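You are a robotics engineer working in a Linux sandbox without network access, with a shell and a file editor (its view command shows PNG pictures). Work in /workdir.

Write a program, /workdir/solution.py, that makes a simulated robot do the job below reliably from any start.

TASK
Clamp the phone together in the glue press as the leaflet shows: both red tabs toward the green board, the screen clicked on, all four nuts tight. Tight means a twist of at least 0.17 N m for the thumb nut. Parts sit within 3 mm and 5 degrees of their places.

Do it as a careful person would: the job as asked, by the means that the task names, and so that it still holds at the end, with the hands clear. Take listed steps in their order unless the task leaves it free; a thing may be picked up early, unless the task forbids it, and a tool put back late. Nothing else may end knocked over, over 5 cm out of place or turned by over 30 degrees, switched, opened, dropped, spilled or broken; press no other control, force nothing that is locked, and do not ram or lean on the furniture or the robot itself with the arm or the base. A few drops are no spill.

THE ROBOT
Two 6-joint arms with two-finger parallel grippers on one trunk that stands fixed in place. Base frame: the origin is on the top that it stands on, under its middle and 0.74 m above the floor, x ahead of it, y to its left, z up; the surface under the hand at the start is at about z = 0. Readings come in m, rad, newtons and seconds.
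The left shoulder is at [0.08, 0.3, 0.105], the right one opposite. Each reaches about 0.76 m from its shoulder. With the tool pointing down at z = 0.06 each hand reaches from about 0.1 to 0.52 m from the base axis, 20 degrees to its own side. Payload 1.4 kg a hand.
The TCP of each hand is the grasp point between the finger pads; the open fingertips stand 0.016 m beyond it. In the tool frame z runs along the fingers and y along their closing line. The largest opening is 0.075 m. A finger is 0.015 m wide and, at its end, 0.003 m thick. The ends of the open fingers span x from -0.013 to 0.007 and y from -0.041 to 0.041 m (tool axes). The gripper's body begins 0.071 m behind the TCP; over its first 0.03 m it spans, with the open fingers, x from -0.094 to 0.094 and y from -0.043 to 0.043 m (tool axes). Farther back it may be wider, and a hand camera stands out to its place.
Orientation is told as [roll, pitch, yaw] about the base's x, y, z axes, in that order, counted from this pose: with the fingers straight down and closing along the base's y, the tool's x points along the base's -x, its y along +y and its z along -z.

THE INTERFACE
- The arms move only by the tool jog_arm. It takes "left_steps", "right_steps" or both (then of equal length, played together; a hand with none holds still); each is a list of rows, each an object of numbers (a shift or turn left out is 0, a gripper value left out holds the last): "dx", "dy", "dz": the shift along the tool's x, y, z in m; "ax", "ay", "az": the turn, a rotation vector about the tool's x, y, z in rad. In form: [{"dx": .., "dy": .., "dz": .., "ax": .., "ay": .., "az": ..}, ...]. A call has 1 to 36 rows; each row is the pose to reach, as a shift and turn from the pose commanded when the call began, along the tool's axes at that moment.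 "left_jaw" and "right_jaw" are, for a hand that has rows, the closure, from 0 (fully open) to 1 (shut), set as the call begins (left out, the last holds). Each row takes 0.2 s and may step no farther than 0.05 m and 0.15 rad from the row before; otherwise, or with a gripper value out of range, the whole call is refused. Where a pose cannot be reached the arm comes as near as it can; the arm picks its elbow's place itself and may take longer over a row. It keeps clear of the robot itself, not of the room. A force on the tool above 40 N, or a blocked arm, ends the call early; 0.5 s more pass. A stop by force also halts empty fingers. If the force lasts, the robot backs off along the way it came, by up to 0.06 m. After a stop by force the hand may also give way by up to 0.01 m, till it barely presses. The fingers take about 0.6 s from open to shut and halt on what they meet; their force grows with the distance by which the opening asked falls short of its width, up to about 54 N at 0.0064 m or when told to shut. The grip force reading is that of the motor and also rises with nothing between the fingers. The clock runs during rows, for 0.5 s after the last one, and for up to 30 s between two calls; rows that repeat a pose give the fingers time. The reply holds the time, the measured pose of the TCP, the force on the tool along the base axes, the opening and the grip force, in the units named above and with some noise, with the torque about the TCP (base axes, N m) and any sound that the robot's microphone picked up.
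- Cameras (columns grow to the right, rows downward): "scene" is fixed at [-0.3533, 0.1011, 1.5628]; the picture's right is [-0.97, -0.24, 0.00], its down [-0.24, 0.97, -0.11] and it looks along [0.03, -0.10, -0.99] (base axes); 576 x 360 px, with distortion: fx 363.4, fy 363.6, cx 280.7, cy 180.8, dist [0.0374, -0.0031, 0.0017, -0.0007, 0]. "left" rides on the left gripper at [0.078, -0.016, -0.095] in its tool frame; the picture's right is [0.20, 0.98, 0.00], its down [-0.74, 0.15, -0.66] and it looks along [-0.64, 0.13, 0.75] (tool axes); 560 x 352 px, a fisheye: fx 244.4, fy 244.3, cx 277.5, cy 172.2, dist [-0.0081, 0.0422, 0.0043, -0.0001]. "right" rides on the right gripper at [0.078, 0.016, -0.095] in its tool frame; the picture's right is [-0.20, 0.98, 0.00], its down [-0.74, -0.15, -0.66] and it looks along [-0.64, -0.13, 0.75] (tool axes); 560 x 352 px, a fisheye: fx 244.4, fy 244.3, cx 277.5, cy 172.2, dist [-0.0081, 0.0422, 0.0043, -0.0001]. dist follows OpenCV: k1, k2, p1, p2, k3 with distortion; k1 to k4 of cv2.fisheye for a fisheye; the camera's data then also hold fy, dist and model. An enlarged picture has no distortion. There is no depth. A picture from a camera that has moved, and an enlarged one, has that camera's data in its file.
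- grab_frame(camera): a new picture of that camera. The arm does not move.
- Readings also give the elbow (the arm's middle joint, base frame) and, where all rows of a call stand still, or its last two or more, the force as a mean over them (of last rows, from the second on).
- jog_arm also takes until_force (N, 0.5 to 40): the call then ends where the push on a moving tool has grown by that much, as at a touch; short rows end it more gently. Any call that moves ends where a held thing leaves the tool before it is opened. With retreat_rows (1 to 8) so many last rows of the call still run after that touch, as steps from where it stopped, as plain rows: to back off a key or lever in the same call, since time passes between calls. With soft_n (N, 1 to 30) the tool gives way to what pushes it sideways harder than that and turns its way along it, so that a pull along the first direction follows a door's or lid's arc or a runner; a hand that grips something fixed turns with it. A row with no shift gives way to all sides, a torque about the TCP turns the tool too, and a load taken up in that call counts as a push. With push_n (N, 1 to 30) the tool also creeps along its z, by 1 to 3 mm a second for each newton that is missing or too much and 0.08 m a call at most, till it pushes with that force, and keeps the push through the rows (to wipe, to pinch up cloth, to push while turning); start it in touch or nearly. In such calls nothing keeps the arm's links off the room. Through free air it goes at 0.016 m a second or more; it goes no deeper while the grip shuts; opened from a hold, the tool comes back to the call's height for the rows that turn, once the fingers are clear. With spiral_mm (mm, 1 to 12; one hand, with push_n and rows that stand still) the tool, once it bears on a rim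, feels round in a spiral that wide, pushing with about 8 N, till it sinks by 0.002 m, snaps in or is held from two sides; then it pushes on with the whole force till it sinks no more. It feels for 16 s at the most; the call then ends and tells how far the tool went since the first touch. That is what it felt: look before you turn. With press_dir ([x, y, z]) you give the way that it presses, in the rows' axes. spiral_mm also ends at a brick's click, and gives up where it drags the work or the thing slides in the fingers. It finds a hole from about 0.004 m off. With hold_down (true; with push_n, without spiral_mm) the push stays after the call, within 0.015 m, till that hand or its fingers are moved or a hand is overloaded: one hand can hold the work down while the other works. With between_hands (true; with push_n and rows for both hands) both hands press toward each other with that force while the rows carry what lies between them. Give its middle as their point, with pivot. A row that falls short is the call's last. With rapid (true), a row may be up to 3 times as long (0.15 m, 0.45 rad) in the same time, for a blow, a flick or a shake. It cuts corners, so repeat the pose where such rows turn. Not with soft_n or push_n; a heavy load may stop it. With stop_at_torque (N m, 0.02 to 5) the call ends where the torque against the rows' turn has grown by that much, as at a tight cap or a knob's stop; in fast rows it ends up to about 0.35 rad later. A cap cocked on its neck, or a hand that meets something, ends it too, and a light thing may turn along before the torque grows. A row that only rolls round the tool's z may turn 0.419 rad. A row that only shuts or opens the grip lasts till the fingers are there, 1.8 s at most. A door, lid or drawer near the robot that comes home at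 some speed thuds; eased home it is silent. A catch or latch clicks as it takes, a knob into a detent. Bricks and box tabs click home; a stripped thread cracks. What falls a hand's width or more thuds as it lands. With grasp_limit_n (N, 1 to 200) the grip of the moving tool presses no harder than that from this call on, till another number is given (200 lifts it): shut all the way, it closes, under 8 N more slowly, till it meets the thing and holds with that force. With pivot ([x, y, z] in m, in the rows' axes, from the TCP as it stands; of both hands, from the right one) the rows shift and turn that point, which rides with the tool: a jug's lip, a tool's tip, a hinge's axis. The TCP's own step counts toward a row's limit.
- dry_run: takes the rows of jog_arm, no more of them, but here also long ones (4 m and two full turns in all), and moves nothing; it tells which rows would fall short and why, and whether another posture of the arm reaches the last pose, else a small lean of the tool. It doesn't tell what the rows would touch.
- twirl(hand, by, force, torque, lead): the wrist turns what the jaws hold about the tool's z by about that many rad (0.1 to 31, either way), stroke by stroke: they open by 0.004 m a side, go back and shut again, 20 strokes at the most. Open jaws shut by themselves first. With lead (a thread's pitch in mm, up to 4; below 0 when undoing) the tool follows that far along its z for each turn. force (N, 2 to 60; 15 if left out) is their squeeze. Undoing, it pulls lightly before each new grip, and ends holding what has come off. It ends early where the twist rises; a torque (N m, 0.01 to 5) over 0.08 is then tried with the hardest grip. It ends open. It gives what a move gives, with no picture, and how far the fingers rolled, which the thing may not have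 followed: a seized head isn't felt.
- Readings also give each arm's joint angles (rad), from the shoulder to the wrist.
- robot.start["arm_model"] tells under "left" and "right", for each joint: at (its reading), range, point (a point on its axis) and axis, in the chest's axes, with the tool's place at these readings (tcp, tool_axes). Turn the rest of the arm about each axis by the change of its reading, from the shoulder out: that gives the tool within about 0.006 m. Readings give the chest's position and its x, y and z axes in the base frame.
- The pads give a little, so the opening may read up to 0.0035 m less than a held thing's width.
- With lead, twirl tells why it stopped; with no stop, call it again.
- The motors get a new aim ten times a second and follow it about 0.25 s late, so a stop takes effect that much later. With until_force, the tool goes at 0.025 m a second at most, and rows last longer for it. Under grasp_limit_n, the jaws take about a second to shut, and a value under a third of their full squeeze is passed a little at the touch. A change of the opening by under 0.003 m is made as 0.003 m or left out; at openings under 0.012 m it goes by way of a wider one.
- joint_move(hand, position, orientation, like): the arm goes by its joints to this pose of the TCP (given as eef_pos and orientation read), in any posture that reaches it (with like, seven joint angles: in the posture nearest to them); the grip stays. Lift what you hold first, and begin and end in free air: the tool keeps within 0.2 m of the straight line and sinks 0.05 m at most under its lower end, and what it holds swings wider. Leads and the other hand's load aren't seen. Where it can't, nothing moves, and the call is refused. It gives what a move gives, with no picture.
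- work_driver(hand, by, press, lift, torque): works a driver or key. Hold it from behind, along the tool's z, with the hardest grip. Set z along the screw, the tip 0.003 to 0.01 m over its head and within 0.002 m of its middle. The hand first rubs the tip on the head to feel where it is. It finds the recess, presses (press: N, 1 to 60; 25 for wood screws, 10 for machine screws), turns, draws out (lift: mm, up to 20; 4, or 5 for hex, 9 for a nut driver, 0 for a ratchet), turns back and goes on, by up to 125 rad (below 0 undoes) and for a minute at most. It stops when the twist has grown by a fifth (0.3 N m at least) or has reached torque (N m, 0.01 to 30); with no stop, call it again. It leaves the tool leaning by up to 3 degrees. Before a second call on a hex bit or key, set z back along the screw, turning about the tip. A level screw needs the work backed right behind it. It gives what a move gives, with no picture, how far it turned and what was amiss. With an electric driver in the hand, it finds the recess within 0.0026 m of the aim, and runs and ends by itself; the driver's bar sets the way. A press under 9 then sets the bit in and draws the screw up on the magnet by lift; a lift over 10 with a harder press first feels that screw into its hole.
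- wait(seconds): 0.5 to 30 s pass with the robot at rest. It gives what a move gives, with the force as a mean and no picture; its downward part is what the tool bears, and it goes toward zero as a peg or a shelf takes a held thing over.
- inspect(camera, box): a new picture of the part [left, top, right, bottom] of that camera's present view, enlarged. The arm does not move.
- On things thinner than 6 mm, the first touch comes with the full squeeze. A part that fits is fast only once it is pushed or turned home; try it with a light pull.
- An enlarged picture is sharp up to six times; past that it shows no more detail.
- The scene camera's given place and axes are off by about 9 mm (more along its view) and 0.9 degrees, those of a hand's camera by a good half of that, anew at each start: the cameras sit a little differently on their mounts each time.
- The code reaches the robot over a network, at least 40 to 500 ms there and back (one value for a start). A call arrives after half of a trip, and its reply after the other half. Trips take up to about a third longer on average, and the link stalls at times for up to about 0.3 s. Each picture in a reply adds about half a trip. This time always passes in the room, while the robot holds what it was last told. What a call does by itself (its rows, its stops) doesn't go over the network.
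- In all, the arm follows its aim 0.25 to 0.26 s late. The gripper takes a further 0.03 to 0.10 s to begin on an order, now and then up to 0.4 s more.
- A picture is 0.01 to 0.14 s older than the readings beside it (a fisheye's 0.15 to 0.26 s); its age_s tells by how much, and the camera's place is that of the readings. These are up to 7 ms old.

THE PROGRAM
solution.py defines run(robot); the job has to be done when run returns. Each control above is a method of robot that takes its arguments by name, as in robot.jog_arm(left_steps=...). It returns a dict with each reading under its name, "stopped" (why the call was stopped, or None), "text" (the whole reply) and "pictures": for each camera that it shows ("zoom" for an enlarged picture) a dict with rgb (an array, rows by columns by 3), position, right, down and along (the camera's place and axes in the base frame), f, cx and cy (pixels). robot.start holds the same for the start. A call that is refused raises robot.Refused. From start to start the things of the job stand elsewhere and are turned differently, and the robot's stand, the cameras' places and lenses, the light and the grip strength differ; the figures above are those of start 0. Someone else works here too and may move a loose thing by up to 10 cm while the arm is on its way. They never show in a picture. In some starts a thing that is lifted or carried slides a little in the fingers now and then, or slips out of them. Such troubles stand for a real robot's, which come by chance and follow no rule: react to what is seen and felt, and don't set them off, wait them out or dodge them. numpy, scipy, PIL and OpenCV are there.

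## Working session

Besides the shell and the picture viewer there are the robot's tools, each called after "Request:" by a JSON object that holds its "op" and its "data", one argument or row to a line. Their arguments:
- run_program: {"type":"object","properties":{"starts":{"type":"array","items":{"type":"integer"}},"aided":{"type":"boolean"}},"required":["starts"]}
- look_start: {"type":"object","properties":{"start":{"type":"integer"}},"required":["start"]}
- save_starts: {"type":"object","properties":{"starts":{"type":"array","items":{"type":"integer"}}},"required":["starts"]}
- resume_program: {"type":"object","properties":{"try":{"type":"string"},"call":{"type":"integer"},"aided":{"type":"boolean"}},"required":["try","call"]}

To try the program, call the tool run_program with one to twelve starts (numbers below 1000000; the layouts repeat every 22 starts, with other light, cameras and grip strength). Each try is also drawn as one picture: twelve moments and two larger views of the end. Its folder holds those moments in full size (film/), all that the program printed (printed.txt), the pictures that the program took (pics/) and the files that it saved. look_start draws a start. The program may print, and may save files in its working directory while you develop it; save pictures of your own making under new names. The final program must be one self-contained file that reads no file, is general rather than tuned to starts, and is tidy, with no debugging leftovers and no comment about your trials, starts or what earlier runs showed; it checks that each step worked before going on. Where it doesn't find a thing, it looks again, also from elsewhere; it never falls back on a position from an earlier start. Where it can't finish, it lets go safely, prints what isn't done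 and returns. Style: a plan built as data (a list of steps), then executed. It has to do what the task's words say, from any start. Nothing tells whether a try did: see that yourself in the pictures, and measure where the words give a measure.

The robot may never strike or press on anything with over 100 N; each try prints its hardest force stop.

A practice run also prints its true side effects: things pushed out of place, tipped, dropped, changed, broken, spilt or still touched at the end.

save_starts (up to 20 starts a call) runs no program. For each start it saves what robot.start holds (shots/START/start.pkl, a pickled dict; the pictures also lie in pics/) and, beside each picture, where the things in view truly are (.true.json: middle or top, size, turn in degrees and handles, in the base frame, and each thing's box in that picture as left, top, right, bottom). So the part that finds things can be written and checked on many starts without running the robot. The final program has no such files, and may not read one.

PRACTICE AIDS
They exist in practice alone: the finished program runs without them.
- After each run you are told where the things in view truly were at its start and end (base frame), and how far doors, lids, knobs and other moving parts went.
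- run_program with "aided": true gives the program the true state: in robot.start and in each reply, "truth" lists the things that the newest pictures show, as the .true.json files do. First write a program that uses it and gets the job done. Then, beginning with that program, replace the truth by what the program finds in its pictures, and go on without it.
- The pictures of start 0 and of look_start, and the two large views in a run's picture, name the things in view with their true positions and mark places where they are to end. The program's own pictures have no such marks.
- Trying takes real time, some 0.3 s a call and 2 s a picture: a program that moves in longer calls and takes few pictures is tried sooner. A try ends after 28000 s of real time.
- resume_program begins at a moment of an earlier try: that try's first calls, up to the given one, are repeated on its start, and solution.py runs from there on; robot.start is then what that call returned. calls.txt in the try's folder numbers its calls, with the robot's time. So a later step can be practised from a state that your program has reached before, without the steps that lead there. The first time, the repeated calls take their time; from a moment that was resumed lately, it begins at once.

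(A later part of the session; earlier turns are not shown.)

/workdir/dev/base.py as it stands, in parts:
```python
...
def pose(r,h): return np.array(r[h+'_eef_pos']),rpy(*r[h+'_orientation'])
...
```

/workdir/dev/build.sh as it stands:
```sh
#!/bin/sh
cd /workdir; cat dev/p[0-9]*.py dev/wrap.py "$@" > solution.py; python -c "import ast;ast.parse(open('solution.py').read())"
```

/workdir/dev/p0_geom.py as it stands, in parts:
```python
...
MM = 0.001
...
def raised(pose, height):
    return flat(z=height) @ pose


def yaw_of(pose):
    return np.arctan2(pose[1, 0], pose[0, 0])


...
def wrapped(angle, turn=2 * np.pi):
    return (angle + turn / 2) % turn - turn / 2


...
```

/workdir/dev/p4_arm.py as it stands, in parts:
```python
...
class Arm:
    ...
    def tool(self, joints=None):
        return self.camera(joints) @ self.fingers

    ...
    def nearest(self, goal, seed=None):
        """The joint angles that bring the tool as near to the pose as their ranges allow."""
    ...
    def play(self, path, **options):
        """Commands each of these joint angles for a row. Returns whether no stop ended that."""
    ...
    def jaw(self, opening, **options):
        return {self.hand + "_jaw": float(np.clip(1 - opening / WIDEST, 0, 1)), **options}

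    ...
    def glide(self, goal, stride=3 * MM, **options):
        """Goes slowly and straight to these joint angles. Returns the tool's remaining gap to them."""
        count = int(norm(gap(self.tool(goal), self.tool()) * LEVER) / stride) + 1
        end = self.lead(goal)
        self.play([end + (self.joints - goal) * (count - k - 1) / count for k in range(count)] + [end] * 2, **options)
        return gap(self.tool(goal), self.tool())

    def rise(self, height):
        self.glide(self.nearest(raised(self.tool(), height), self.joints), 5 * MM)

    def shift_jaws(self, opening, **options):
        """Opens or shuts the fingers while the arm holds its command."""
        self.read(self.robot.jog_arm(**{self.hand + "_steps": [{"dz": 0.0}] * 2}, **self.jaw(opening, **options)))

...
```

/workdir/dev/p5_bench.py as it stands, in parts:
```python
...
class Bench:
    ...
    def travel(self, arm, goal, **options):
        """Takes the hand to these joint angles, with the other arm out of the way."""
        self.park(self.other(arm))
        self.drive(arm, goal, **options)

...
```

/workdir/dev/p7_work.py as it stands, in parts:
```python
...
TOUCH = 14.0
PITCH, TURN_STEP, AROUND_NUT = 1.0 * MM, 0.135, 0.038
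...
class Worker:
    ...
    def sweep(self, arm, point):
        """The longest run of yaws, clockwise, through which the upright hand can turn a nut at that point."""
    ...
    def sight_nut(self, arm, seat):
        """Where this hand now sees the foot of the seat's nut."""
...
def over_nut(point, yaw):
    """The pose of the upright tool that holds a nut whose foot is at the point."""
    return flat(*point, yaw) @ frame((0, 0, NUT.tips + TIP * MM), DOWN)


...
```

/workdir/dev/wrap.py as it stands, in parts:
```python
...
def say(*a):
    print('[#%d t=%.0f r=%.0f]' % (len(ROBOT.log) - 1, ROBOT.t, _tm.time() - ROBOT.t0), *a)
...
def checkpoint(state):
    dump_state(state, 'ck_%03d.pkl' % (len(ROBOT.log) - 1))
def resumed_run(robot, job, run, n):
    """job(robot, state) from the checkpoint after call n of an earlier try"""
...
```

```bash
cd /workdir; grep -v '^      ' runs/018*/printed.txt | grep -v 'press 0\.\|press 1\.\|before\|after' | cut -c1-190
```

```text
[#430 t=1063 r=39] plan right thumb nut relay to [360. -60.   0.   0.   0.   0.] cost 2.28 hold [ -0.    -7.51  19.97  21.95 -21.95  88.05] open 0.0376
[#433 t=1097 r=82] things GONE []
[#436 t=1104 r=98] TROUBLE the thumb nut is not where it was
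[#438 t=1107 r=103] things 
     thumb nut      [  8. 165.   2.  -1.  -1.   0.] merit 49 NEW GONE ['thumb nut']
[#438 t=1107 r=104] plan right thumb nut direct cost 2.34 hold [ 0.   -2.23 21.83  8.02  0.    0.  ] open 0.0376
[#440 t=1112 r=112] things GONE []
[#440 t=1112 r=114] plan left thumb nut relay to [ 360.    -60.      0.      0.      0.   -135.01] cost 1.41 hold [  0.     0.    19.5    0.    -0.   180.01] open 0.0376
[#444 t=1129 r=133] things 
     thumb nut      [  3. 159.   3.  -0.  -1.  -0.] merit 60 NEW GONE ['thumb nut']
[#446 t=1133 r=138]   close 0.84 91 [ 0.42  0.86  0.21  0.25  1.55 -0.  ] at [  3.34 159.98   2.97  -0.22   0.69   0.  ] f 937
[#448 t=1136 r=144]   down [-0.42  0.32  0.81  0.02  0.14 -0.22] [-0.9, 0.3, 0.4]
[#449 t=1138 r=147]   grip 0.0231 25.8 [-0.54  0.   -1.72  0.   -0.1   0.  ]
[#455 t=1158 r=187] plan right thumb nut direct cost 0.40 hold [ 0.    0.   19.5   0.    0.   90.01] open 0.0376
[#459 t=1170 r=202] things GONE []
[#461 t=1172 r=207]   close 0.91 98 [-1.02  1.14  3.17 -0.47 -0.5  -0.  ] at [ 361.99  -61.85    0.62    0.43    0.08 -135.01] f 927
[#463 t=1176 r=213]   down [ 0.19  0.15  0.21 -0.08  0.14 -0.03] [-0.1, 0.0, 1.4]
[#464 t=1178 r=216]   grip 0.0231 26.3 [-0.35  0.   -1.23 -0.   -0.44  0.  ]
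[#468 t=1187 r=242]   load 0 1.0 77 [ 0.73 -0.17  0.1   0.32  0.45 -0.08]
[#468 t=1187 r=242]   off [ 0.21 -0.23  1.    0.03  0.09  0.41]
[#471 t=1199 r=262]   settled [ 0.35  0.82 -0.48  0.01  0.02  0.11]
[#472 t=1200 r=265]   lowered 0.0 [-0.17 -0.26  0.44 -0.02 -0.2  -0.01] [0.8, 2.8, 6.4]
[#474 t=1208 r=284]   pull 3.55 [ 0.96 -1.45  2.13 -0.55 -0.28 -0.21] [-3.5, -0.3, -14.1] [ -0.03  -0.03  -0.33  -0.06  -0.   157.51]
[#481 t=1215 r=296]   seat thumb nut 0.94 101 [-0.91 -0.49  1.19  0.59 -0.35 -0.  ]
[#484 t=1222 r=306]   nut 0.89 96 [ 0.3  -0.3  -1.8   0.04  0.01 -0.  ] z 57.6
[#487 t=1232 r=318]   stroke 3.22 of 3.2 0.0228 [-1.12  0.65 -1.75] [ 1.24 -0.71 -1.41] [2.4, -0.7, -0.6] [0.18, -0.16, 0.07]
[#491 t=1247 r=335]   stroke 3.23 of 6.5 0.0228 [ 0.07 -0.59 -0.63] [ 0.87 -0.54 -0.76] [-3.9, -2.3, -0.7] [0.11, -0.04, 0.03]
[#495 t=1261 r=352]   stroke 3.22 of 9.7 0.0224 [ 0.02 -0.43  0.52] [ 1.39 -1.12 -0.18] [-0.3, -1.1, 0.4] [0.16, -0.06, 0.1]
[#499 t=1275 r=371]   stroke 3.22 of 12.9 0.0224 [-0.91  0.3  -0.87] [ 2.36 -1.81 -0.93] [2.4, 0.4, -0.3] [0.13, -0.13, 0.06]
[#503 t=1289 r=395]   stroke 3.22 of 16.1 0.0224 [-0.3  -0.23 -0.03] [ 1.45 -0.85 -0.61] [2.7, 0.2, 0.0] [0.12, -0.09, 0.03]
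[#507 t=1303 r=420]   stroke 3.23 of 19.3 0.0224 [-0.49 -0.01 -0.8 ] [ 1.65 -1.13 -0.85] [1.5, -0.5, -0.7] [-0.05, 0.01, 0.04]
[#511 t=1318 r=444]   stroke 3.22 of 22.6 0.0224 [-0.51 -0.04 -0.3 ] [ 2.33 -1.92 -0.46] [0.3, -1.4, 0.4] [0.07, -0.1, 0.01]
[#515 t=1332 r=465]   stroke 3.22 of 25.8 0.0224 [-0.   -0.2  -1.32] [ 0.97 -0.41 -0.77] [3.6, 0.6, -0.4] [0.17, -0.06, 0.03]
[#519 t=1346 r=485]   stroke 2.89 of 28.7 0.0224 [-0.5   0.06 -1.22] [ 1.62 -0.75 -0.96] [2.5, 1.1, 0.0] [0.22, -0.01, 0.04]
[#525 t=1356 r=501]   nut 0.89 96 [ 0.57 -0.2   0.52  0.05  0.02 -0.  ] z 54.4
[#528 t=1367 r=515]   stroke 3.23 of 3.2 0.0224 [-0.85  0.47 -1.34] [ 0.54 -0.93 -0.93] [2.1, -0.5, 0.3] [0.14, -0.08, 0.08]
[#532 t=1381 r=534]   stroke 3.22 of 6.4 0.0224 [ 0.22 -1.08  0.65] [ 0.3  -0.16 -0.  ] [-3.5, -1.8, -0.3] [0.11, -0.1, 0.04]
[#539 t=1397 r=556]   nut 0.98 106 [ 0.19 -0.03  0.2   0.01 -0.01 -0.  ] z 54.4
[#542 t=1407 r=576]   stroke 3.36 of 3.4 0.0224 [ 0.02 -0.46 -1.7 ] [ 0.6   0.   -1.13] [1.3, 0.4, 0.5] [0.16, -0.1, 0.03]
[#546 t=1422 r=598]   stroke 3.32 of 6.7 0.0228 [ 0.36 -0.47  0.42] [ 1.41 -0.55  0.1 ] [0.4, -0.6, 0.4] [0.13, -0.06, 0.02]
[#552 t=1433 r=620]   nut 0.94 101 [-0.11 -0.27  0.02  0.03 -0.01  0.  ] z 54.0
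[#555 t=1443 r=651]   stroke 3.37 of 3.4 0.0224 [ 0.46 -0.13 -0.74] [ 0.18  0.57 -0.67] [1.2, 0.4, -0.4] [0.12, -0.09, 0.05]
[#559 t=1458 r=692]   stroke 3.31 of 6.7 0.0228 [ 0.18 -0.41  0.47] [0.42 0.11 0.19] [2.4, 1.2, -0.8] [0.1, -0.02, 0.07]
[#561 t=1461 r=699] ===== 0 [0.036  0.0471]
[#565 t=1469 r=718]   nut 0.94 102 [ 0.55 -0.16  0.17  0.02  0.02 -0.  ] z 53.5
[#580 t=1486 r=773]   gone 1.606 [0.06, 0.05, 0.08, 0.04, 0.06, 0.04, 0.04, 0.01, 0.0, 0.01, 0.04, 0.04]
[#583 t=1489 r=781] ===== 0 [-0.036  -0.0471]
[#587 t=1495 r=799]   nut 0.89 96 [ 0.24 -0.06  0.02 -0.01  0.02 -0.  ] z 53.4
[#602 t=1511 r=856]   gone 1.607 [0.07, 0.04, 0.06, 0.07, 0.07, 0.04, 0.09, 0.08, 0.07, 0.07, 0.04, 0.05]
[#605 t=1514 r=861] ===== 0 [ 0.036  -0.0471]
[#609 t=1520 r=869]   nut 0.94 101 [ 0.12 -0.19  0.28 -0.    0.02 -0.  ] z 53.2
[#624 t=1536 r=904]   gone 1.612 [0.06, 0.07, 0.03, 0.05, 0.05, 0.07, 0.03, 0.06, 0.05, 0.03, 0.04, 0.05]
[#627 t=1540 r=911] ===== 0 [-0.036   0.0471]
[#631 t=1545 r=925]   nut 0.86 93 [ 0.3  -0.26  0.07  0.02  0.02 -0.  ] z 53.1
[#646 t=1562 r=982]   gone 1.607 [0.1, 0.05, 0.02, 0.04, 0.02, 0.04, 0.05, 0.06, 0.08, 0.04, -0.02, 0.07]
[#649 t=1565 r=990] ===== 1 [0.036  0.0471]
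[#653 t=1570 r=1003]   nut 0.87 94 [ 0.42 -0.19  0.46  0.02  0.   -0.  ] z 54.0
[#668 t=1587 r=1039]   gone 1.600 [0.05, 0.08, 0.06, 0.06, 0.08, 0.05, 0.08, 0.04, 0.09, 0.05, 0.04, 0.02]
[#671 t=1591 r=1046] ===== 1 [-0.036  -0.0471]
[#675 t=1597 r=1057]   nut 0.91 98 [ 0.2  -0.1  -0.27  0.    0.02  0.  ] z 53.1
[#690 t=1614 r=1104]   gone 1.604 [0.06, 0.04, 0.05, 0.02, 0.02, 0.06, 0.05, 0.02, 0.05, 0.08, 0.05, 0.06]
[#693 t=1617 r=1112] ===== 1 [ 0.036  -0.0471]
[#697 t=1622 r=1126]   nut 0.96 104 [-0.14 -0.24 -0.48  0.01 -0.   -0.  ] z 52.7
[#712 t=1638 r=1151]   gone 1.606 [0.08, 0.07, 0.04, 0.05, 0.01, 0.09, 0.05, 0.04, 0.04, 0.05, 0.04, 0.05]
[#715 t=1642 r=1155] ===== 1 [-0.036   0.0471]
[#719 t=1648 r=1164]   nut 0.94 102 [ 0.37 -0.16 -0.43  0.04 -0.    0.  ] z 52.7
[#734 t=1664 r=1209]   gone 1.608 [0.01, 0.06, 0.05, 0.06, 0.04, 0.06, 0.03, 0.05, 0.04, 0.09, 0.04, 0.07]
[#737 t=1667 r=1214] ===== 2 [0.036  0.0471]
[#741 t=1673 r=1225]   nut 0.88 95 [ 0.39 -0.2  -0.3   0.02  0.01 -0.  ] z 53.7
[#756 t=1689 r=1273]   gone 1.608 [0.05, 0.05, 0.03, 0.05, 0.05, 0.05, 0.06, 0.04, 0.04, 0.06, 0.02, 0.04]
[#759 t=1693 r=1282] ===== 2 [-0.036  -0.0471]
[#763 t=1699 r=1294]   nut 0.94 101 [ 0.08 -0.05 -0.07  0.01 -0.    0.  ] z 53.0
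[#778 t=1716 r=1319]   gone 1.602 [0.07, 0.05, 0.06, 0.1, 0.03, 0.05, 0.07, 0.06, 0.07, 0.06, 0.05, 0.04]
[#781 t=1718 r=1322] ===== 2 [ 0.036  -0.0471]
[#785 t=1724 r=1329]   nut 0.9 97 [-0.09 -0.27 -0.35  0.01  0.01 -0.  ] z 52.4
[#800 t=1740 r=1352]   gone 1.596 [0.02, 0.02, 0.06, 0.07, 0.03, 0.02, 0.04, 0.09, 0.03, 0.05, 0.04, 0.01]
[#803 t=1743 r=1355] ===== 2 [-0.036   0.0471]
[#807 t=1749 r=1362]   nut 0.93 100 [ 0.3  -0.21 -0.14  0.05 -0.    0.  ] z 52.5
[#822 t=1765 r=1386]   gone 1.604 [0.04, 0.06, 0.05, 0.07, 0.07, 0.04, 0.03, 0.1, 0.06, 0.05, 0.09, 0.05]
[#825 t=1769 r=1391] end
```

```bash
cd /workdir; cat > dev/e15.py <<'EOF'
def tell(arm, tag):
    r = arm.robot.grab_frame(camera=arm.hand); t = r.get('truth')
    t = t.get('things', t) if isinstance(t, dict) else t
    say(tag, *['%s:%s/%s/%s' % (x['name'].split()[-1], x['centre'][2], x['yaw'], x['tilt']) for x in t if x['name'] in ('thumb nut', 'clamp bar', 'pressure plate', 'replacement screen', 'press pad', 'open phone body') and x['centre'][2] > 0.015])
def curve(w, seat, top, squeeze=30, n=12, step=0.135):
    bench, nut = w.bench, seat.thing
    arm = bench.arms[1]; first = w.sweep(arm, nut.pose[:3, 3])[2]
    bench.travel(arm, arm.nearest(raised(over_nut(nut.pose[:3, 3], first), 0.02)), **arm.jaw(AROUND_NUT))
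    point = w.sight_nut(arm, seat)
    arm.glide(arm.nearest(over_nut(point, first), arm.joints), 4 * MM, until_force=TOUCH)
    arm.shift_jaws(0, grasp_limit_n=squeeze); start = arm.tool(); out = []
    for k in range(1, n + 1):
        q = arm.nearest(over_nut(point, first - step * k), arm.joints)
        arm.play([q] * 2)
        tq = arm.reply[arm.hand + '_ft_torque']; out.append(tq[2])
        if abs(tq[2]) > top: break
    say('  gone %.1f deg' % np.degrees(wrapped(yaw_of(start) - yaw_of(arm.tool()) - 2) + 2), out)
    arm.shift_jaws(AROUND_NUT); arm.rise(0.02); tell(arm, 'after')
    return abs(tq[2]) > top
def job(robot, state):
    global W
    W, seats = state; w = W; bench = w.bench
    tell(bench.arms[1], 'start')
    for rnd in range(6):
        done = []
        for k, seat in enumerate(seats[9:]):
            say('=====', rnd, k, seat.pose[:2, 3]); done.append(curve(w, seat, 0.2, 45))
        checkpoint((w, seats))
        if all(done): break
    for top in (0.3, 0.3, 0.45):
        for k, seat in enumerate(seats[9:]):
            say('=====', top, k, seat.pose[:2, 3]); curve(w, seat, top, 54, 12, 0.07)
        checkpoint((w, seats))
def run(robot): resumed_run(robot, job, '018_start0', 825)
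EOF
dev/build.sh dev/e15.py
```

```text
(no output)
```

Request:
{"op": "resume_program", "data": {
  "try": "018_start0",
  "call": 825,
  "aided": true
}}

```text
start 0: the program ran to its end; ended at 2300 s after 462 calls; force stops 0; side effects: none; picture: runs/019_start0/film.png
truly, at the start (base frame, m): end stop middle [0.433, -0.056, 0.013], turned 12.0 degrees; end stop middle [0.349, -0.11, 0.013], turned 180.0 degrees; open phone body middle [0.238, 0.121, 0.015], turned -91.0 degrees; slim battery middle [0.11, -0.015, 0.002], turned 87.0 degrees; press pad middle [0.247, -0.312, 0.016], turned -85.0 degrees; pressure plate middle [0.347, -0.294, 0.025], turned 83.0 degrees; clamp bar middle [0.411, -0.298, 0.017], turned 5.0 degrees; clamp bar middle [0.461, -0.293, 0.017], turned 5.0 degrees; replacement screen middle [0.334, 0.12, 0.013], turned -91.0 degrees; thumb nut middle [0.179, 0.006, 0.007], turned -65.0 degrees; thumb nut middle [0.089, 0.181, 0.007], turned 2.0 degrees; thumb nut middle [0.239, 0.024, 0.007], turned 79.0 degrees; thumb nut middle [0.151, -0.137, 0.007], turned 92.0 degrees; parts rest middle [0.349, -0.303, 0.006], turned -85.0 degrees; scrap tray middle [0.37, 0.41, 0.012], turned -90.0 degrees; parts rest middle [0.331, 0.12, 0.006], turned -91.0 degrees
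truly, at the end (base frame, m): end stop middle [0.265, -0.157, 0.025], turned -90.0 degrees; end stop middle [0.265, -0.023, 0.025], turned 90.0 degrees; open phone body middle [0.265, -0.091, 0.023], turned -90.0 degrees; press pad middle [0.263, -0.09, 0.032], turned -90.0 degrees; pressure plate middle [0.264, -0.089, 0.049], turned 91.0 degrees; clamp bar middle [0.265, -0.126, 0.047], turned -90.0 degrees; clamp bar middle [0.265, -0.053, 0.047], turned 90.0 degrees; replacement screen middle [0.265, -0.091, 0.027], turned -90.0 degrees; thumb nut middle [0.218, -0.054, 0.059], turned -134.0 degrees; thumb nut middle [0.312, -0.054, 0.059], turned -53.0 degrees; thumb nut middle [0.218, -0.126, 0.059], turned -85.0 degrees; thumb nut middle [0.312, -0.126, 0.059], turned -125.0 degrees; cracked lcd middle [0.24, 0.42, 0.015], turned -90.0 degrees; parts rest middle [0.24, 0.42, 0.006], turned -90.0 degrees; cover thumb screw middle [0.255, 0.557, 0.044], turned -90.0 degrees; handset back cover middle [0.255, 0.61, 0.038], turned -90.0 degrees
] f 660
[#1215 t=2219 r=886]   nut 0.87 94 [ 0.41 -0.26  0.1   0.04  0.03  0.  ] z 52.2
[#1228 t=2233 r=915]   gone 40.8 deg [0.2, 0.14, 0.19, 0.31, 0.33, 0.35, 0.35, 0.36, 0.39, 0.41, 0.49]
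[#1231 t=2236 r=919] after body:0.023/-90.0/0 pad:0.032/-90.0/0 plate:0.049/91.0/0 bar:0.047/-90.0/0 bar:0.047/90.0/0 screen:0.027/-90.0/0 nut:0.059/-122.0/0 nut:0.059/-53.0/0 nut:0.059/-56.0/0 nut:0.059/-125.0/0
[#1231 t=2236 r=919] ===== 0.45 1 [-0.036  -0.0471]
[#1235 t=2241 r=925]   press 0.97 238 [-0.09  0.36  0.    0.05 -0.02 -0.05] f 470
[#1235 t=2241 r=925]   nut 0.94 101 [ 0.15 -0.11 -0.14  0.01  0.01  0.  ] z 51.9
[#1241 t=2249 r=938]   gone 12.7 deg [0.36, 0.43, 0.42, 0.5]
[#1244 t=2252 r=942] after plate:0.049/91.0/0 bar:0.047/-90.0/0 bar:0.047/90.0/0 nut:0.059/-134.0/0 nut:0.059/-53.0/0 nut:0.059/-56.0/0 nut:0.059/-125.0/0
[#1244 t=2252 r=942] ===== 0.45 2 [ 0.036  -0.0471]
[#1248 t=2255 r=947]   press 0.91 261 [-0.29  0.29 -0.05 -0.1   0.14  0.02] f 496
[#1248 t=2255 r=947]   nut 0.89 96 [-0.02 -0.26 -0.03  0.01  0.01 -0.  ] z 51.7
[#1262 t=2271 r=979]   gone 44.9 deg [0.24, 0.23, 0.19, 0.14, 0.23, 0.25, 0.33, 0.33, 0.35, 0.4, 0.4, 0.43]
[#1265 t=2274 r=983] after body:0.023/-90.0/0 pad:0.032/-90.0/0 plate:0.049/91.0/0 bar:0.047/-90.0/0 bar:0.047/90.0/0 screen:0.027/-90.0/0 nut:0.059/-134.0/0 nut:0.059/-53.0/0 nut:0.059/-85.0/0 nut:0.059/-125.0/0
[#1265 t=2274 r=983] ===== 0.45 3 [-0.036   0.0471]
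[#1269 t=2279 r=990]   press 1.0 142 [-0.08 -0.16  0.15  0.05 -0.05 -0.08] f 642
[#1269 t=2279 r=990]   nut 0.89 96 [ 0.4  -0.3   0.28  0.04  0.   -0.  ] z 52.2
#1270 jog_arm stopped in row 5 (right hand): the force on the tool changed by as much as was asked; the commanded pose now lies on the row's line, as far along as the tool got stopped in row 5 (right hand): the force on the tool changed by as much as was asked; the commanded pose now lies on the row's line, as far along as the tool got
[#1270 t=2282 r=993]   STOP stopped in row 5 (right hand): the force on the tool changed by as much as was asked; the commanded pose now lies on the row's line, as far along as the tool got [-1.7, -0.8, 2.0] [0.1, -0.03, -0.03]
[#1284 t=2295 r=1018]   gone 47.5 deg [0.04, 0.03, 0.06, 0.05, 0.05, 0.13, 0.09, 0.06, 0.04, 0.06, 0.05, 0.03]
[#1287 t=2300 r=1026] after body:0.023/-90.0/0 pad:0.032/-90.0/0 plate:0.049/91.0/0 bar:0.047/-90.0/0 bar:0.047/90.0/0 screen:0.027/-90.0/0 nut:0.059/-134.0/0 nut:0.059/-53.0/0 nut:0.059/-85.0/0 nut:0.059/-125.0/0
[#1287 t=2300 r=1026] end
```

```bash
cd /workdir; d=$(ls -d runs/* | tail -1); echo $d; grep -v 'press 0\.\|press 1\.' $d/printed.txt | cut -c1-230
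```

```text
runs/019_start0
[#826 t=1769 r=1] start plate:0.05/90.0/0 bar:0.048/-90.0/0 bar:0.048/90.0/0 nut:0.06/114.0/0 nut:0.06/101.0/0 nut:0.06/165.0/0 nut:0.06/164.0/0
[#826 t=1769 r=1] ===== 0 0 [0.036  0.0471]
[#830 t=1775 r=11]   nut 0.85 92 [ 0.39 -0.19 -0.8   0.02  0.02  0.  ] z 52.9
[#844 t=1791 r=39]   gone 91.7 deg [0.05, 0.05, 0.06, 0.09, 0.04, 0.04, 0.05, 0.03, 0.08, 0.02, 0.07, 0.03]
[#847 t=1794 r=44] after body:0.023/-90.0/0 pad:0.033/-90.0/0 plate:0.05/90.0/0 bar:0.048/-90.0/0 bar:0.048/90.0/0 screen:0.028/-90.0/0 nut:0.06/114.0/0 nut:0.06/101.0/0 nut:0.06/165.0/0 nut:0.06/70.0/0
[#847 t=1794 r=44] ===== 0 1 [-0.036  -0.0471]
[#851 t=1800 r=54]   nut 0.95 103 [ 0.2   0.01 -0.42  0.01  0.01  0.  ] z 52.6
[#865 t=1816 r=88]   gone 91.5 deg [0.07, 0.06, 0.05, 0.05, 0.07, 0.07, 0.04, 0.05, 0.05, 0.06, 0.04, 0.05]
[#868 t=1818 r=92] after body:0.023/-90.0/0 pad:0.033/-90.0/0 plate:0.05/90.0/0 bar:0.048/-90.0/0 bar:0.048/90.0/0 screen:0.028/-91.0/0 nut:0.06/24.0/0 nut:0.06/101.0/0 nut:0.06/165.0/0 nut:0.06/70.0/0
[#868 t=1818 r=92] ===== 0 2 [ 0.036  -0.0471]
[#872 t=1824 r=100]   nut 0.92 99 [-0.12 -0.23 -0.26  0.01  0.   -0.  ] z 52.1
[#886 t=1840 r=141]   gone 91.9 deg [0.08, 0.06, 0.08, 0.04, 0.06, 0.06, 0.09, 0.04, 0.09, 0.05, 0.06, 0.05]
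[#889 t=1843 r=146] after body:0.023/-90.0/0 pad:0.033/-90.0/0 plate:0.05/90.0/0 bar:0.048/-90.0/0 bar:0.048/90.0/0 screen:0.028/-91.0/0 nut:0.06/24.0/0 nut:0.06/101.0/0 nut:0.06/75.0/0 nut:0.06/70.0/0
[#889 t=1843 r=146] ===== 0 3 [-0.036   0.0471]
[#893 t=1848 r=155]   nut 0.93 100 [ 0.46 -0.2  -0.08  0.03  0.01  0.  ] z 52.5
[#907 t=1865 r=200]   gone 91.4 deg [0.04, 0.06, 0.06, 0.09, 0.07, 0.05, 0.05, 0.08, 0.06, 0.09, 0.03, 0.1]
[#910 t=1868 r=205] after body:0.023/-90.0/0 pad:0.033/-90.0/0 plate:0.05/90.0/0 bar:0.048/-90.0/0 bar:0.047/90.0/0 screen:0.028/-90.0/0 nut:0.06/24.0/0 nut:0.059/11.0/0 nut:0.06/75.0/0 nut:0.06/70.0/0
[#910 t=1868 r=205] ===== 1 0 [0.036  0.0471]
[#914 t=1873 r=215]   nut 0.87 94 [ 0.52 -0.32 -0.02  0.05  0.    0.  ] z 52.9
#915 jog_arm stopped in row 5 (right hand): the force on the tool changed by as much as was asked; the commanded pose now lies on the row's line, as far along as the tool got stopped in row 5 (right hand): the force on the tool ch
[#915 t=1876 r=219]   STOP stopped in row 5 (right hand): the force on the tool changed by as much as was asked; the commanded pose now lies on the row's line, as far along as the tool got [-2.4, -2.0, 0.4] [0.04, -0.02, 0.02]
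[#929 t=1890 r=261]   gone 92.0 deg [0.04, 0.09, 0.08, 0.05, 0.07, 0.05, 0.08, 0.05, 0.07, 0.05, 0.04, 0.06]
[#932 t=1893 r=269] after body:0.023/-90.0/0 pad:0.033/-90.0/0 plate:0.05/90.0/0 bar:0.048/-90.0/0 bar:0.047/90.0/0 screen:0.028/-90.0/0 nut:0.06/24.0/0 nut:0.059/11.0/0 nut:0.06/75.0/0 nut:0.06/74.0/0
[#932 t=1893 r=269] ===== 1 1 [-0.036  -0.0471]
[#935 t=1898 r=276]   nut 0.92 99 [ 0.12 -0.04 -0.36  0.    0.01  0.  ] z 52.3
[#949 t=1914 r=318]   gone 91.7 deg [0.02, 0.08, 0.04, 0.06, 0.06, 0.08, 0.06, 0.06, 0.08, 0.04, 0.1, 0.06]
[#952 t=1917 r=324] after body:0.023/-90.0/0 pad:0.033/-90.0/0 plate:0.05/90.0/0 bar:0.048/-90.0/0 bar:0.047/90.0/0 screen:0.028/-90.0/0 nut:0.059/-65.0/0 nut:0.059/11.0/0 nut:0.06/75.0/0 nut:0.06/74.0/0
[#952 t=1917 r=324] ===== 1 2 [ 0.036  -0.0471]
[#956 t=1923 r=332]   nut 0.97 105 [-0.02 -0.24 -0.09  0.01  0.01 -0.  ] z 52.0
[#970 t=1939 r=386]   gone 91.9 deg [0.07, 0.07, 0.07, 0.03, 0.05, 0.09, 0.11, 0.11, 0.05, 0.08, 0.08, 0.06]
[#973 t=1942 r=391] after body:0.023/-90.0/0 pad:0.032/-90.0/0 plate:0.049/91.0/0 bar:0.048/-90.0/0 bar:0.047/90.0/0 screen:0.027/-90.0/0 nut:0.059/-65.0/0 nut:0.059/11.0/0 nut:0.059/-14.0/0 nut:0.06/74.0/0
[#973 t=1942 r=391] ===== 1 3 [-0.036   0.0471]
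[#977 t=1948 r=398]   nut 0.94 102 [ 0.38 -0.23 -0.1   0.06  0.    0.  ] z 52.3
[#983 t=1956 r=416]   gone 28.4 deg [0.07, 0.09, 0.19, 0.34]
[#986 t=1958 r=421] after body:0.023/-90.0/0 pad:0.033/-90.0/0 plate:0.049/91.0/0 bar:0.048/-90.0/0 bar:0.047/90.0/0 screen:0.027/-90.0/0 nut:0.059/-65.0/0 nut:0.059/-13.0/0 nut:0.059/-14.0/0 nut:0.06/74.0/0
[#986 t=1958 r=421] ===== 2 0 [0.036  0.0471]
[#990 t=1962 r=428]   nut 0.86 93 [ 0.43 -0.09 -0.22  0.02  0.01  0.  ] z 52.7
[#1004 t=1978 r=475]   gone 91.5 deg [0.11, 0.06, 0.07, 0.08, 0.11, 0.12, 0.07, 0.09, 0.12, 0.11, 0.08, 0.12]
[#1007 t=1981 r=481] after body:0.023/-90.0/0 pad:0.032/-90.0/0 plate:0.049/91.0/0 bar:0.047/-90.0/0 bar:0.047/90.0/0 screen:0.027/-90.0/0 nut:0.059/-65.0/0 nut:0.059/-13.0/0 nut:0.059/-14.0/0 nut:0.059/-18.0/0
[#1007 t=1981 r=481] ===== 2 1 [-0.036  -0.0471]
[#1011 t=1987 r=492]   nut 0.9 97 [ 0.14 -0.04 -0.2   0.    0.02  0.  ] z 52.1
[#1018 t=1996 r=520]   gone 35.8 deg [0.16, 0.12, 0.14, 0.18, 0.29]
[#1021 t=1999 r=526] after pad:0.032/-90.0/0 plate:0.049/91.0/0 bar:0.047/-90.0/0 bar:0.047/90.0/0 screen:0.027/-90.0/0 nut:0.059/-99.0/0 nut:0.059/-13.0/0 nut:0.059/-14.0/0 nut:0.059/-18.0/0
[#1021 t=1999 r=526] ===== 2 2 [ 0.036  -0.0471]
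[#1025 t=2003 r=533]   nut 0.97 105 [-0.1  -0.31 -0.22  0.01  0.01 -0.  ] z 51.8
[#1028 t=2008 r=540]   gone 4.9 deg [0.36]
[#1031 t=2012 r=546] after body:0.023/-90.0/0 pad:0.032/-90.0/0 plate:0.049/91.0/0 bar:0.047/-90.0/0 bar:0.047/90.0/0 screen:0.027/-90.0/0 nut:0.059/-99.0/0 nut:0.059/-13.0/0 nut:0.059/-15.0/0 nut:0.059/-18.0/0
[#1031 t=2012 r=546] ===== 2 3 [-0.036   0.0471]
[#1035 t=2016 r=551]   nut 0.91 98 [ 0.42 -0.26 -0.14  0.04  0.01 -0.  ] z 52.2
[#1038 t=2021 r=558]   gone 5.0 deg [0.39]
[#1041 t=2024 r=563] after body:0.023/-90.0/0 pad:0.032/-90.0/0 plate:0.049/91.0/0 bar:0.047/-90.0/0 bar:0.047/90.0/0 screen:0.027/-90.0/0 nut:0.059/-99.0/0 nut:0.059/-14.0/0 nut:0.059/-15.0/0 nut:0.059/-18.0/0
[#1041 t=2024 r=563] ===== 3 0 [0.036  0.0471]
[#1045 t=2027 r=568]   nut 0.87 94 [ 0.5  -0.35 -0.2   0.05 -0.01  0.  ] z 52.5
[#1051 t=2035 r=583]   gone 29.1 deg [0.16, 0.17, 0.2, 0.23]
[#1054 t=2038 r=587] after body:0.023/-90.0/0 pad:0.032/-90.0/0 plate:0.049/91.0/0 bar:0.047/-90.0/0 bar:0.047/90.0/0 screen:0.027/-90.0/0 nut:0.059/-99.0/0 nut:0.059/-14.0/0 nut:0.059/-15.0/0 nut:0.059/-47.0/0
[#1054 t=2038 r=587] ===== 3 1 [-0.036  -0.0471]
[#1058 t=2043 r=593]   nut 0.94 102 [ 0.07 -0.12 -0.05  0.    0.01 -0.  ] z 52.0
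[#1061 t=2048 r=600]   gone 6.0 deg [0.27]
[#1064 t=2051 r=604] after plate:0.049/91.0/0 bar:0.047/-90.0/0 bar:0.047/90.0/0 nut:0.059/-100.0/0 nut:0.059/-14.0/0 nut:0.059/-15.0/0 nut:0.059/-47.0/0
[#1064 t=2051 r=604] ===== 3 2 [ 0.036  -0.0471]
[#1068 t=2055 r=609]   nut 0.96 104 [ 0.05 -0.18 -0.01  0.01  0.02 -0.  ] z 51.8
[#1071 t=2060 r=615]   gone 5.4 deg [0.24]
[#1074 t=2063 r=618] after body:0.023/-90.0/0 pad:0.032/-90.0/0 plate:0.049/91.0/0 bar:0.047/-90.0/0 bar:0.047/90.0/0 screen:0.027/-90.0/0 nut:0.059/-100.0/0 nut:0.059/-14.0/0 nut:0.059/-19.0/0 nut:0.059/-47.0/0
[#1074 t=2063 r=618] ===== 3 3 [-0.036   0.0471]
[#1078 t=2067 r=623]   nut 0.88 95 [ 0.46 -0.19  0.1   0.03  0.02  0.  ] z 52.3
[#1081 t=2072 r=629]   gone 5.2 deg [0.33]
[#1084 t=2075 r=633] after body:0.023/-90.0/0 pad:0.032/-90.0/0 plate:0.049/91.0/0 bar:0.047/-90.0/0 bar:0.047/90.0/0 screen:0.027/-90.0/0 nut:0.059/-100.0/0 nut:0.059/-19.0/0 nut:0.059/-19.0/0 nut:0.059/-47.0/0
[#1084 t=2075 r=633] ===== 0.3 0 [0.036  0.0471]
[#1088 t=2078 r=638]   nut 0.9 97 [ 0.48 -0.22 -0.17  0.04  0.    0.  ] z 52.3
[#1098 t=2090 r=657]   gone 29.9 deg [0.21, 0.21, 0.26, 0.23, 0.26, 0.27, 0.27, 0.32]
[#1101 t=2093 r=660] after body:0.023/-90.0/0 pad:0.032/-90.0/0 plate:0.049/91.0/0 bar:0.047/-90.0/0 bar:0.047/90.0/0 screen:0.027/-90.0/0 nut:0.059/-100.0/0 nut:0.059/-19.0/0 nut:0.059/-19.0/0 nut:0.059/-76.0/0
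[#1101 t=2093 r=660] ===== 0.3 1 [-0.036  -0.0471]
[#1105 t=2098 r=666]   nut 0.93 100 [ 0.17 -0.07  0.02 -0.    0.01 -0.  ] z 52.0
[#1111 t=2105 r=678]   gone 13.7 deg [0.16, 0.27, 0.27, 0.31]
[#1114 t=2108 r=683] after plate:0.049/91.0/0 bar:0.047/-90.0/0 bar:0.047/90.0/0 screen:0.027/-90.0/0 nut:0.059/-106.0/0 nut:0.059/-19.0/0 nut:0.059/-19.0/0 nut:0.059/-76.0/0
[#1114 t=2108 r=683] ===== 0.3 2 [ 0.036  -0.0471]
[#1118 t=2112 r=688]   nut 0.93 100 [-0.03 -0.32  0.03  0.02 -0.    0.  ] z 51.8
[#1130 t=2125 r=715]   gone 37.7 deg [0.12, 0.15, 0.17, 0.17, 0.21, 0.2, 0.26, 0.24, 0.25, 0.31]
[#1133 t=2128 r=719] after body:0.023/-90.0/0 pad:0.032/-90.0/0 plate:0.049/91.0/0 bar:0.047/-90.0/0 bar:0.047/90.0/0 screen:0.027/-90.0/0 nut:0.059/-106.0/0 nut:0.059/-19.0/0 nut:0.059/-49.0/0 nut:0.059/-76.0/0
[#1133 t=2128 r=719] ===== 0.3 3 [-0.036   0.0471]
[#1137 t=2133 r=725]   nut 0.94 101 [ 0.39 -0.15 -0.25  0.05 -0.01  0.  ] z 52.1
[#1144 t=2142 r=743]   gone 17.6 deg [0.24, 0.28, 0.27, 0.29, 0.36]
[#1147 t=2144 r=747] after body:0.023/-90.0/0 pad:0.032/-90.0/0 plate:0.049/91.0/0 bar:0.047/-90.0/0 bar:0.047/90.0/0 screen:0.027/-90.0/0 nut:0.059/-106.0/0 nut:0.059/-33.0/0 nut:0.059/-49.0/0 nut:0.059/-76.0/0
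[#1147 t=2144 r=747] ===== 0.3 0 [0.036  0.0471]
[#1151 t=2148 r=753]   nut 0.89 96 [ 0.44 -0.13 -0.18  0.02  0.01  0.  ] z 52.1
[#1159 t=2158 r=773]   gone 22.0 deg [0.2, 0.2, 0.23, 0.24, 0.24, 0.32]
[#1162 t=2161 r=777] after body:0.023/-90.0/0 pad:0.032/-90.0/0 plate:0.049/91.0/0 bar:0.047/-90.0/0 bar:0.047/90.0/0 screen:0.027/-90.0/0 nut:0.059/-106.0/0 nut:0.059/-33.0/0 nut:0.059/-49.0/0 nut:0.059/-97.0/0
[#1162 t=2161 r=777] ===== 0.3 1 [-0.036  -0.0471]
[#1166 t=2165 r=783]   nut 0.91 98 [ 0.07 -0.17  0.05  0.01 -0.    0.  ] z 52.1
[#1176 t=2177 r=809]   gone 29.5 deg [0.3, 0.2, 0.07, 0.21, 0.26, 0.29, 0.3, 0.35]
[#1179 t=2180 r=814] after plate:0.049/91.0/0 bar:0.047/-90.0/0 bar:0.047/90.0/0 screen:0.027/-90.0/0 nut:0.059/-122.0/0 nut:0.059/-33.0/0 nut:0.059/-49.0/0 nut:0.059/-97.0/0
[#1179 t=2180 r=814] ===== 0.3 2 [ 0.036  -0.0471]
[#1183 t=2183 r=819]   nut 0.93 100 [-0.01 -0.19 -0.06  0.01  0.    0.  ] z 51.7
[#1189 t=2191 r=836]   gone 13.7 deg [0.14, 0.26, 0.24, 0.32]
[#1192 t=2194 r=841] after body:0.023/-90.0/0 pad:0.032/-90.0/0 plate:0.049/91.0/0 bar:0.047/-90.0/0 bar:0.047/90.0/0 screen:0.027/-90.0/0 nut:0.059/-122.0/0 nut:0.059/-33.0/0 nut:0.059/-56.0/0 nut:0.059/-97.0/0
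[#1192 t=2194 r=841] ===== 0.3 3 [-0.036   0.0471]
[#1196 t=2198 r=847]   nut 0.92 99 [ 0.37 -0.3  -0.11  0.06 -0.    0.  ] z 51.9
[#1208 t=2212 r=877]   gone 37.4 deg [0.28, 0.25, 0.29, 0.28, 0.21, 0.18, 0.12, 0.2, 0.24, 0.35]
[#1211 t=2215 r=881] after body:0.023/-90.0/0 pad:0.032/-90.0/0 plate:0.049/91.0/0 bar:0.047/-90.0/0 bar:0.047/90.0/0 screen:0.027/-90.0/0 nut:0.059/-122.0/0 nut:0.059/-53.0/0 nut:0.059/-56.0/0 nut:0.059/-97.0/0
[#1211 t=2215 r=881] ===== 0.45 0 [0.036  0.0471]
[#1215 t=2219 r=886]   nut 0.87 94 [ 0.41 -0.26  0.1   0.04  0.03  0.  ] z 52.2
[#1228 t=2233 r=915]   gone 40.8 deg [0.2, 0.14, 0.19, 0.31, 0.33, 0.35, 0.35, 0.36, 0.39, 0.41, 0.49]
[#1231 t=2236 r=919] after body:0.023/-90.0/0 pad:0.032/-90.0/0 plate:0.049/91.0/0 bar:0.047/-90.0/0 bar:0.047/90.0/0 screen:0.027/-90.0/0 nut:0.059/-122.0/0 nut:0.059/-53.0/0 nut:0.059/-56.0/0 nut:0.059/-125.0/0
[#1231 t=2236 r=919] ===== 0.45 1 [-0.036  -0.0471]
[#1235 t=2241 r=925]   nut 0.94 101 [ 0.15 -0.11 -0.14  0.01  0.01  0.  ] z 51.9
[#1241 t=2249 r=938]   gone 12.7 deg [0.36, 0.43, 0.42, 0.5]
[#1244 t=2252 r=942] after plate:0.049/91.0/0 bar:0.047/-90.0/0 bar:0.047/90.0/0 nut:0.059/-134.0/0 nut:0.059/-53.0/0 nut:0.059/-56.0/0 nut:0.059/-125.0/0
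[#1244 t=2252 r=942] ===== 0.45 2 [ 0.036  -0.0471]
[#1248 t=2255 r=947]   nut 0.89 96 [-0.02 -0.26 -0.03  0.01  0.01 -0.  ] z 51.7
[#1262 t=2271 r=979]   gone 44.9 deg [0.24, 0.23, 0.19, 0.14, 0.23, 0.25, 0.33, 0.33, 0.35, 0.4, 0.4, 0.43]
[#1265 t=2274 r=983] after body:0.023/-90.0/0 pad:0.032/-90.0/0 plate:0.049/91.0/0 bar:0.047/-90.0/0 bar:0.047/90.0/0 screen:0.027/-90.0/0 nut:0.059/-134.0/0 nut:0.059/-53.0/0 nut:0.059/-85.0/0 nut:0.059/-125.0/0
[#1265 t=2274 r=983] ===== 0.45 3 [-0.036   0.0471]
[#1269 t=2279 r=990]   nut 0.89 96 [ 0.4  -0.3   0.28  0.04  0.   -0.  ] z 52.2
#1270 jog_arm stopped in row 5 (right hand): the force on the tool changed by as much as was asked; the commanded pose now lies on the row's line, as far along as the tool got stopped in row 5 (right hand): the force on the tool c
[#1270 t=2282 r=993]   STOP stopped in row 5 (right hand): the force on the tool changed by as much as was asked; the commanded pose now lies on the row's line, as far along as the tool got [-1.7, -0.8, 2.0] [0.1, -0.03, -0.03]
[#1284 t=2295 r=1018]   gone 47.5 deg [0.04, 0.03, 0.06, 0.05, 0.05, 0.13, 0.09, 0.06, 0.04, 0.06, 0.05, 0.03]
[#1287 t=2300 r=1026] after body:0.023/-90.0/0 pad:0.032/-90.0/0 plate:0.049/91.0/0 bar:0.047/-90.0/0 bar:0.047/90.0/0 screen:0.027/-90.0/0 nut:0.059/-134.0/0 nut:0.059/-53.0/0 nut:0.059/-85.0/0 nut:0.059/-125.0/0
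[#1287 t=2300 r=1026] end
```

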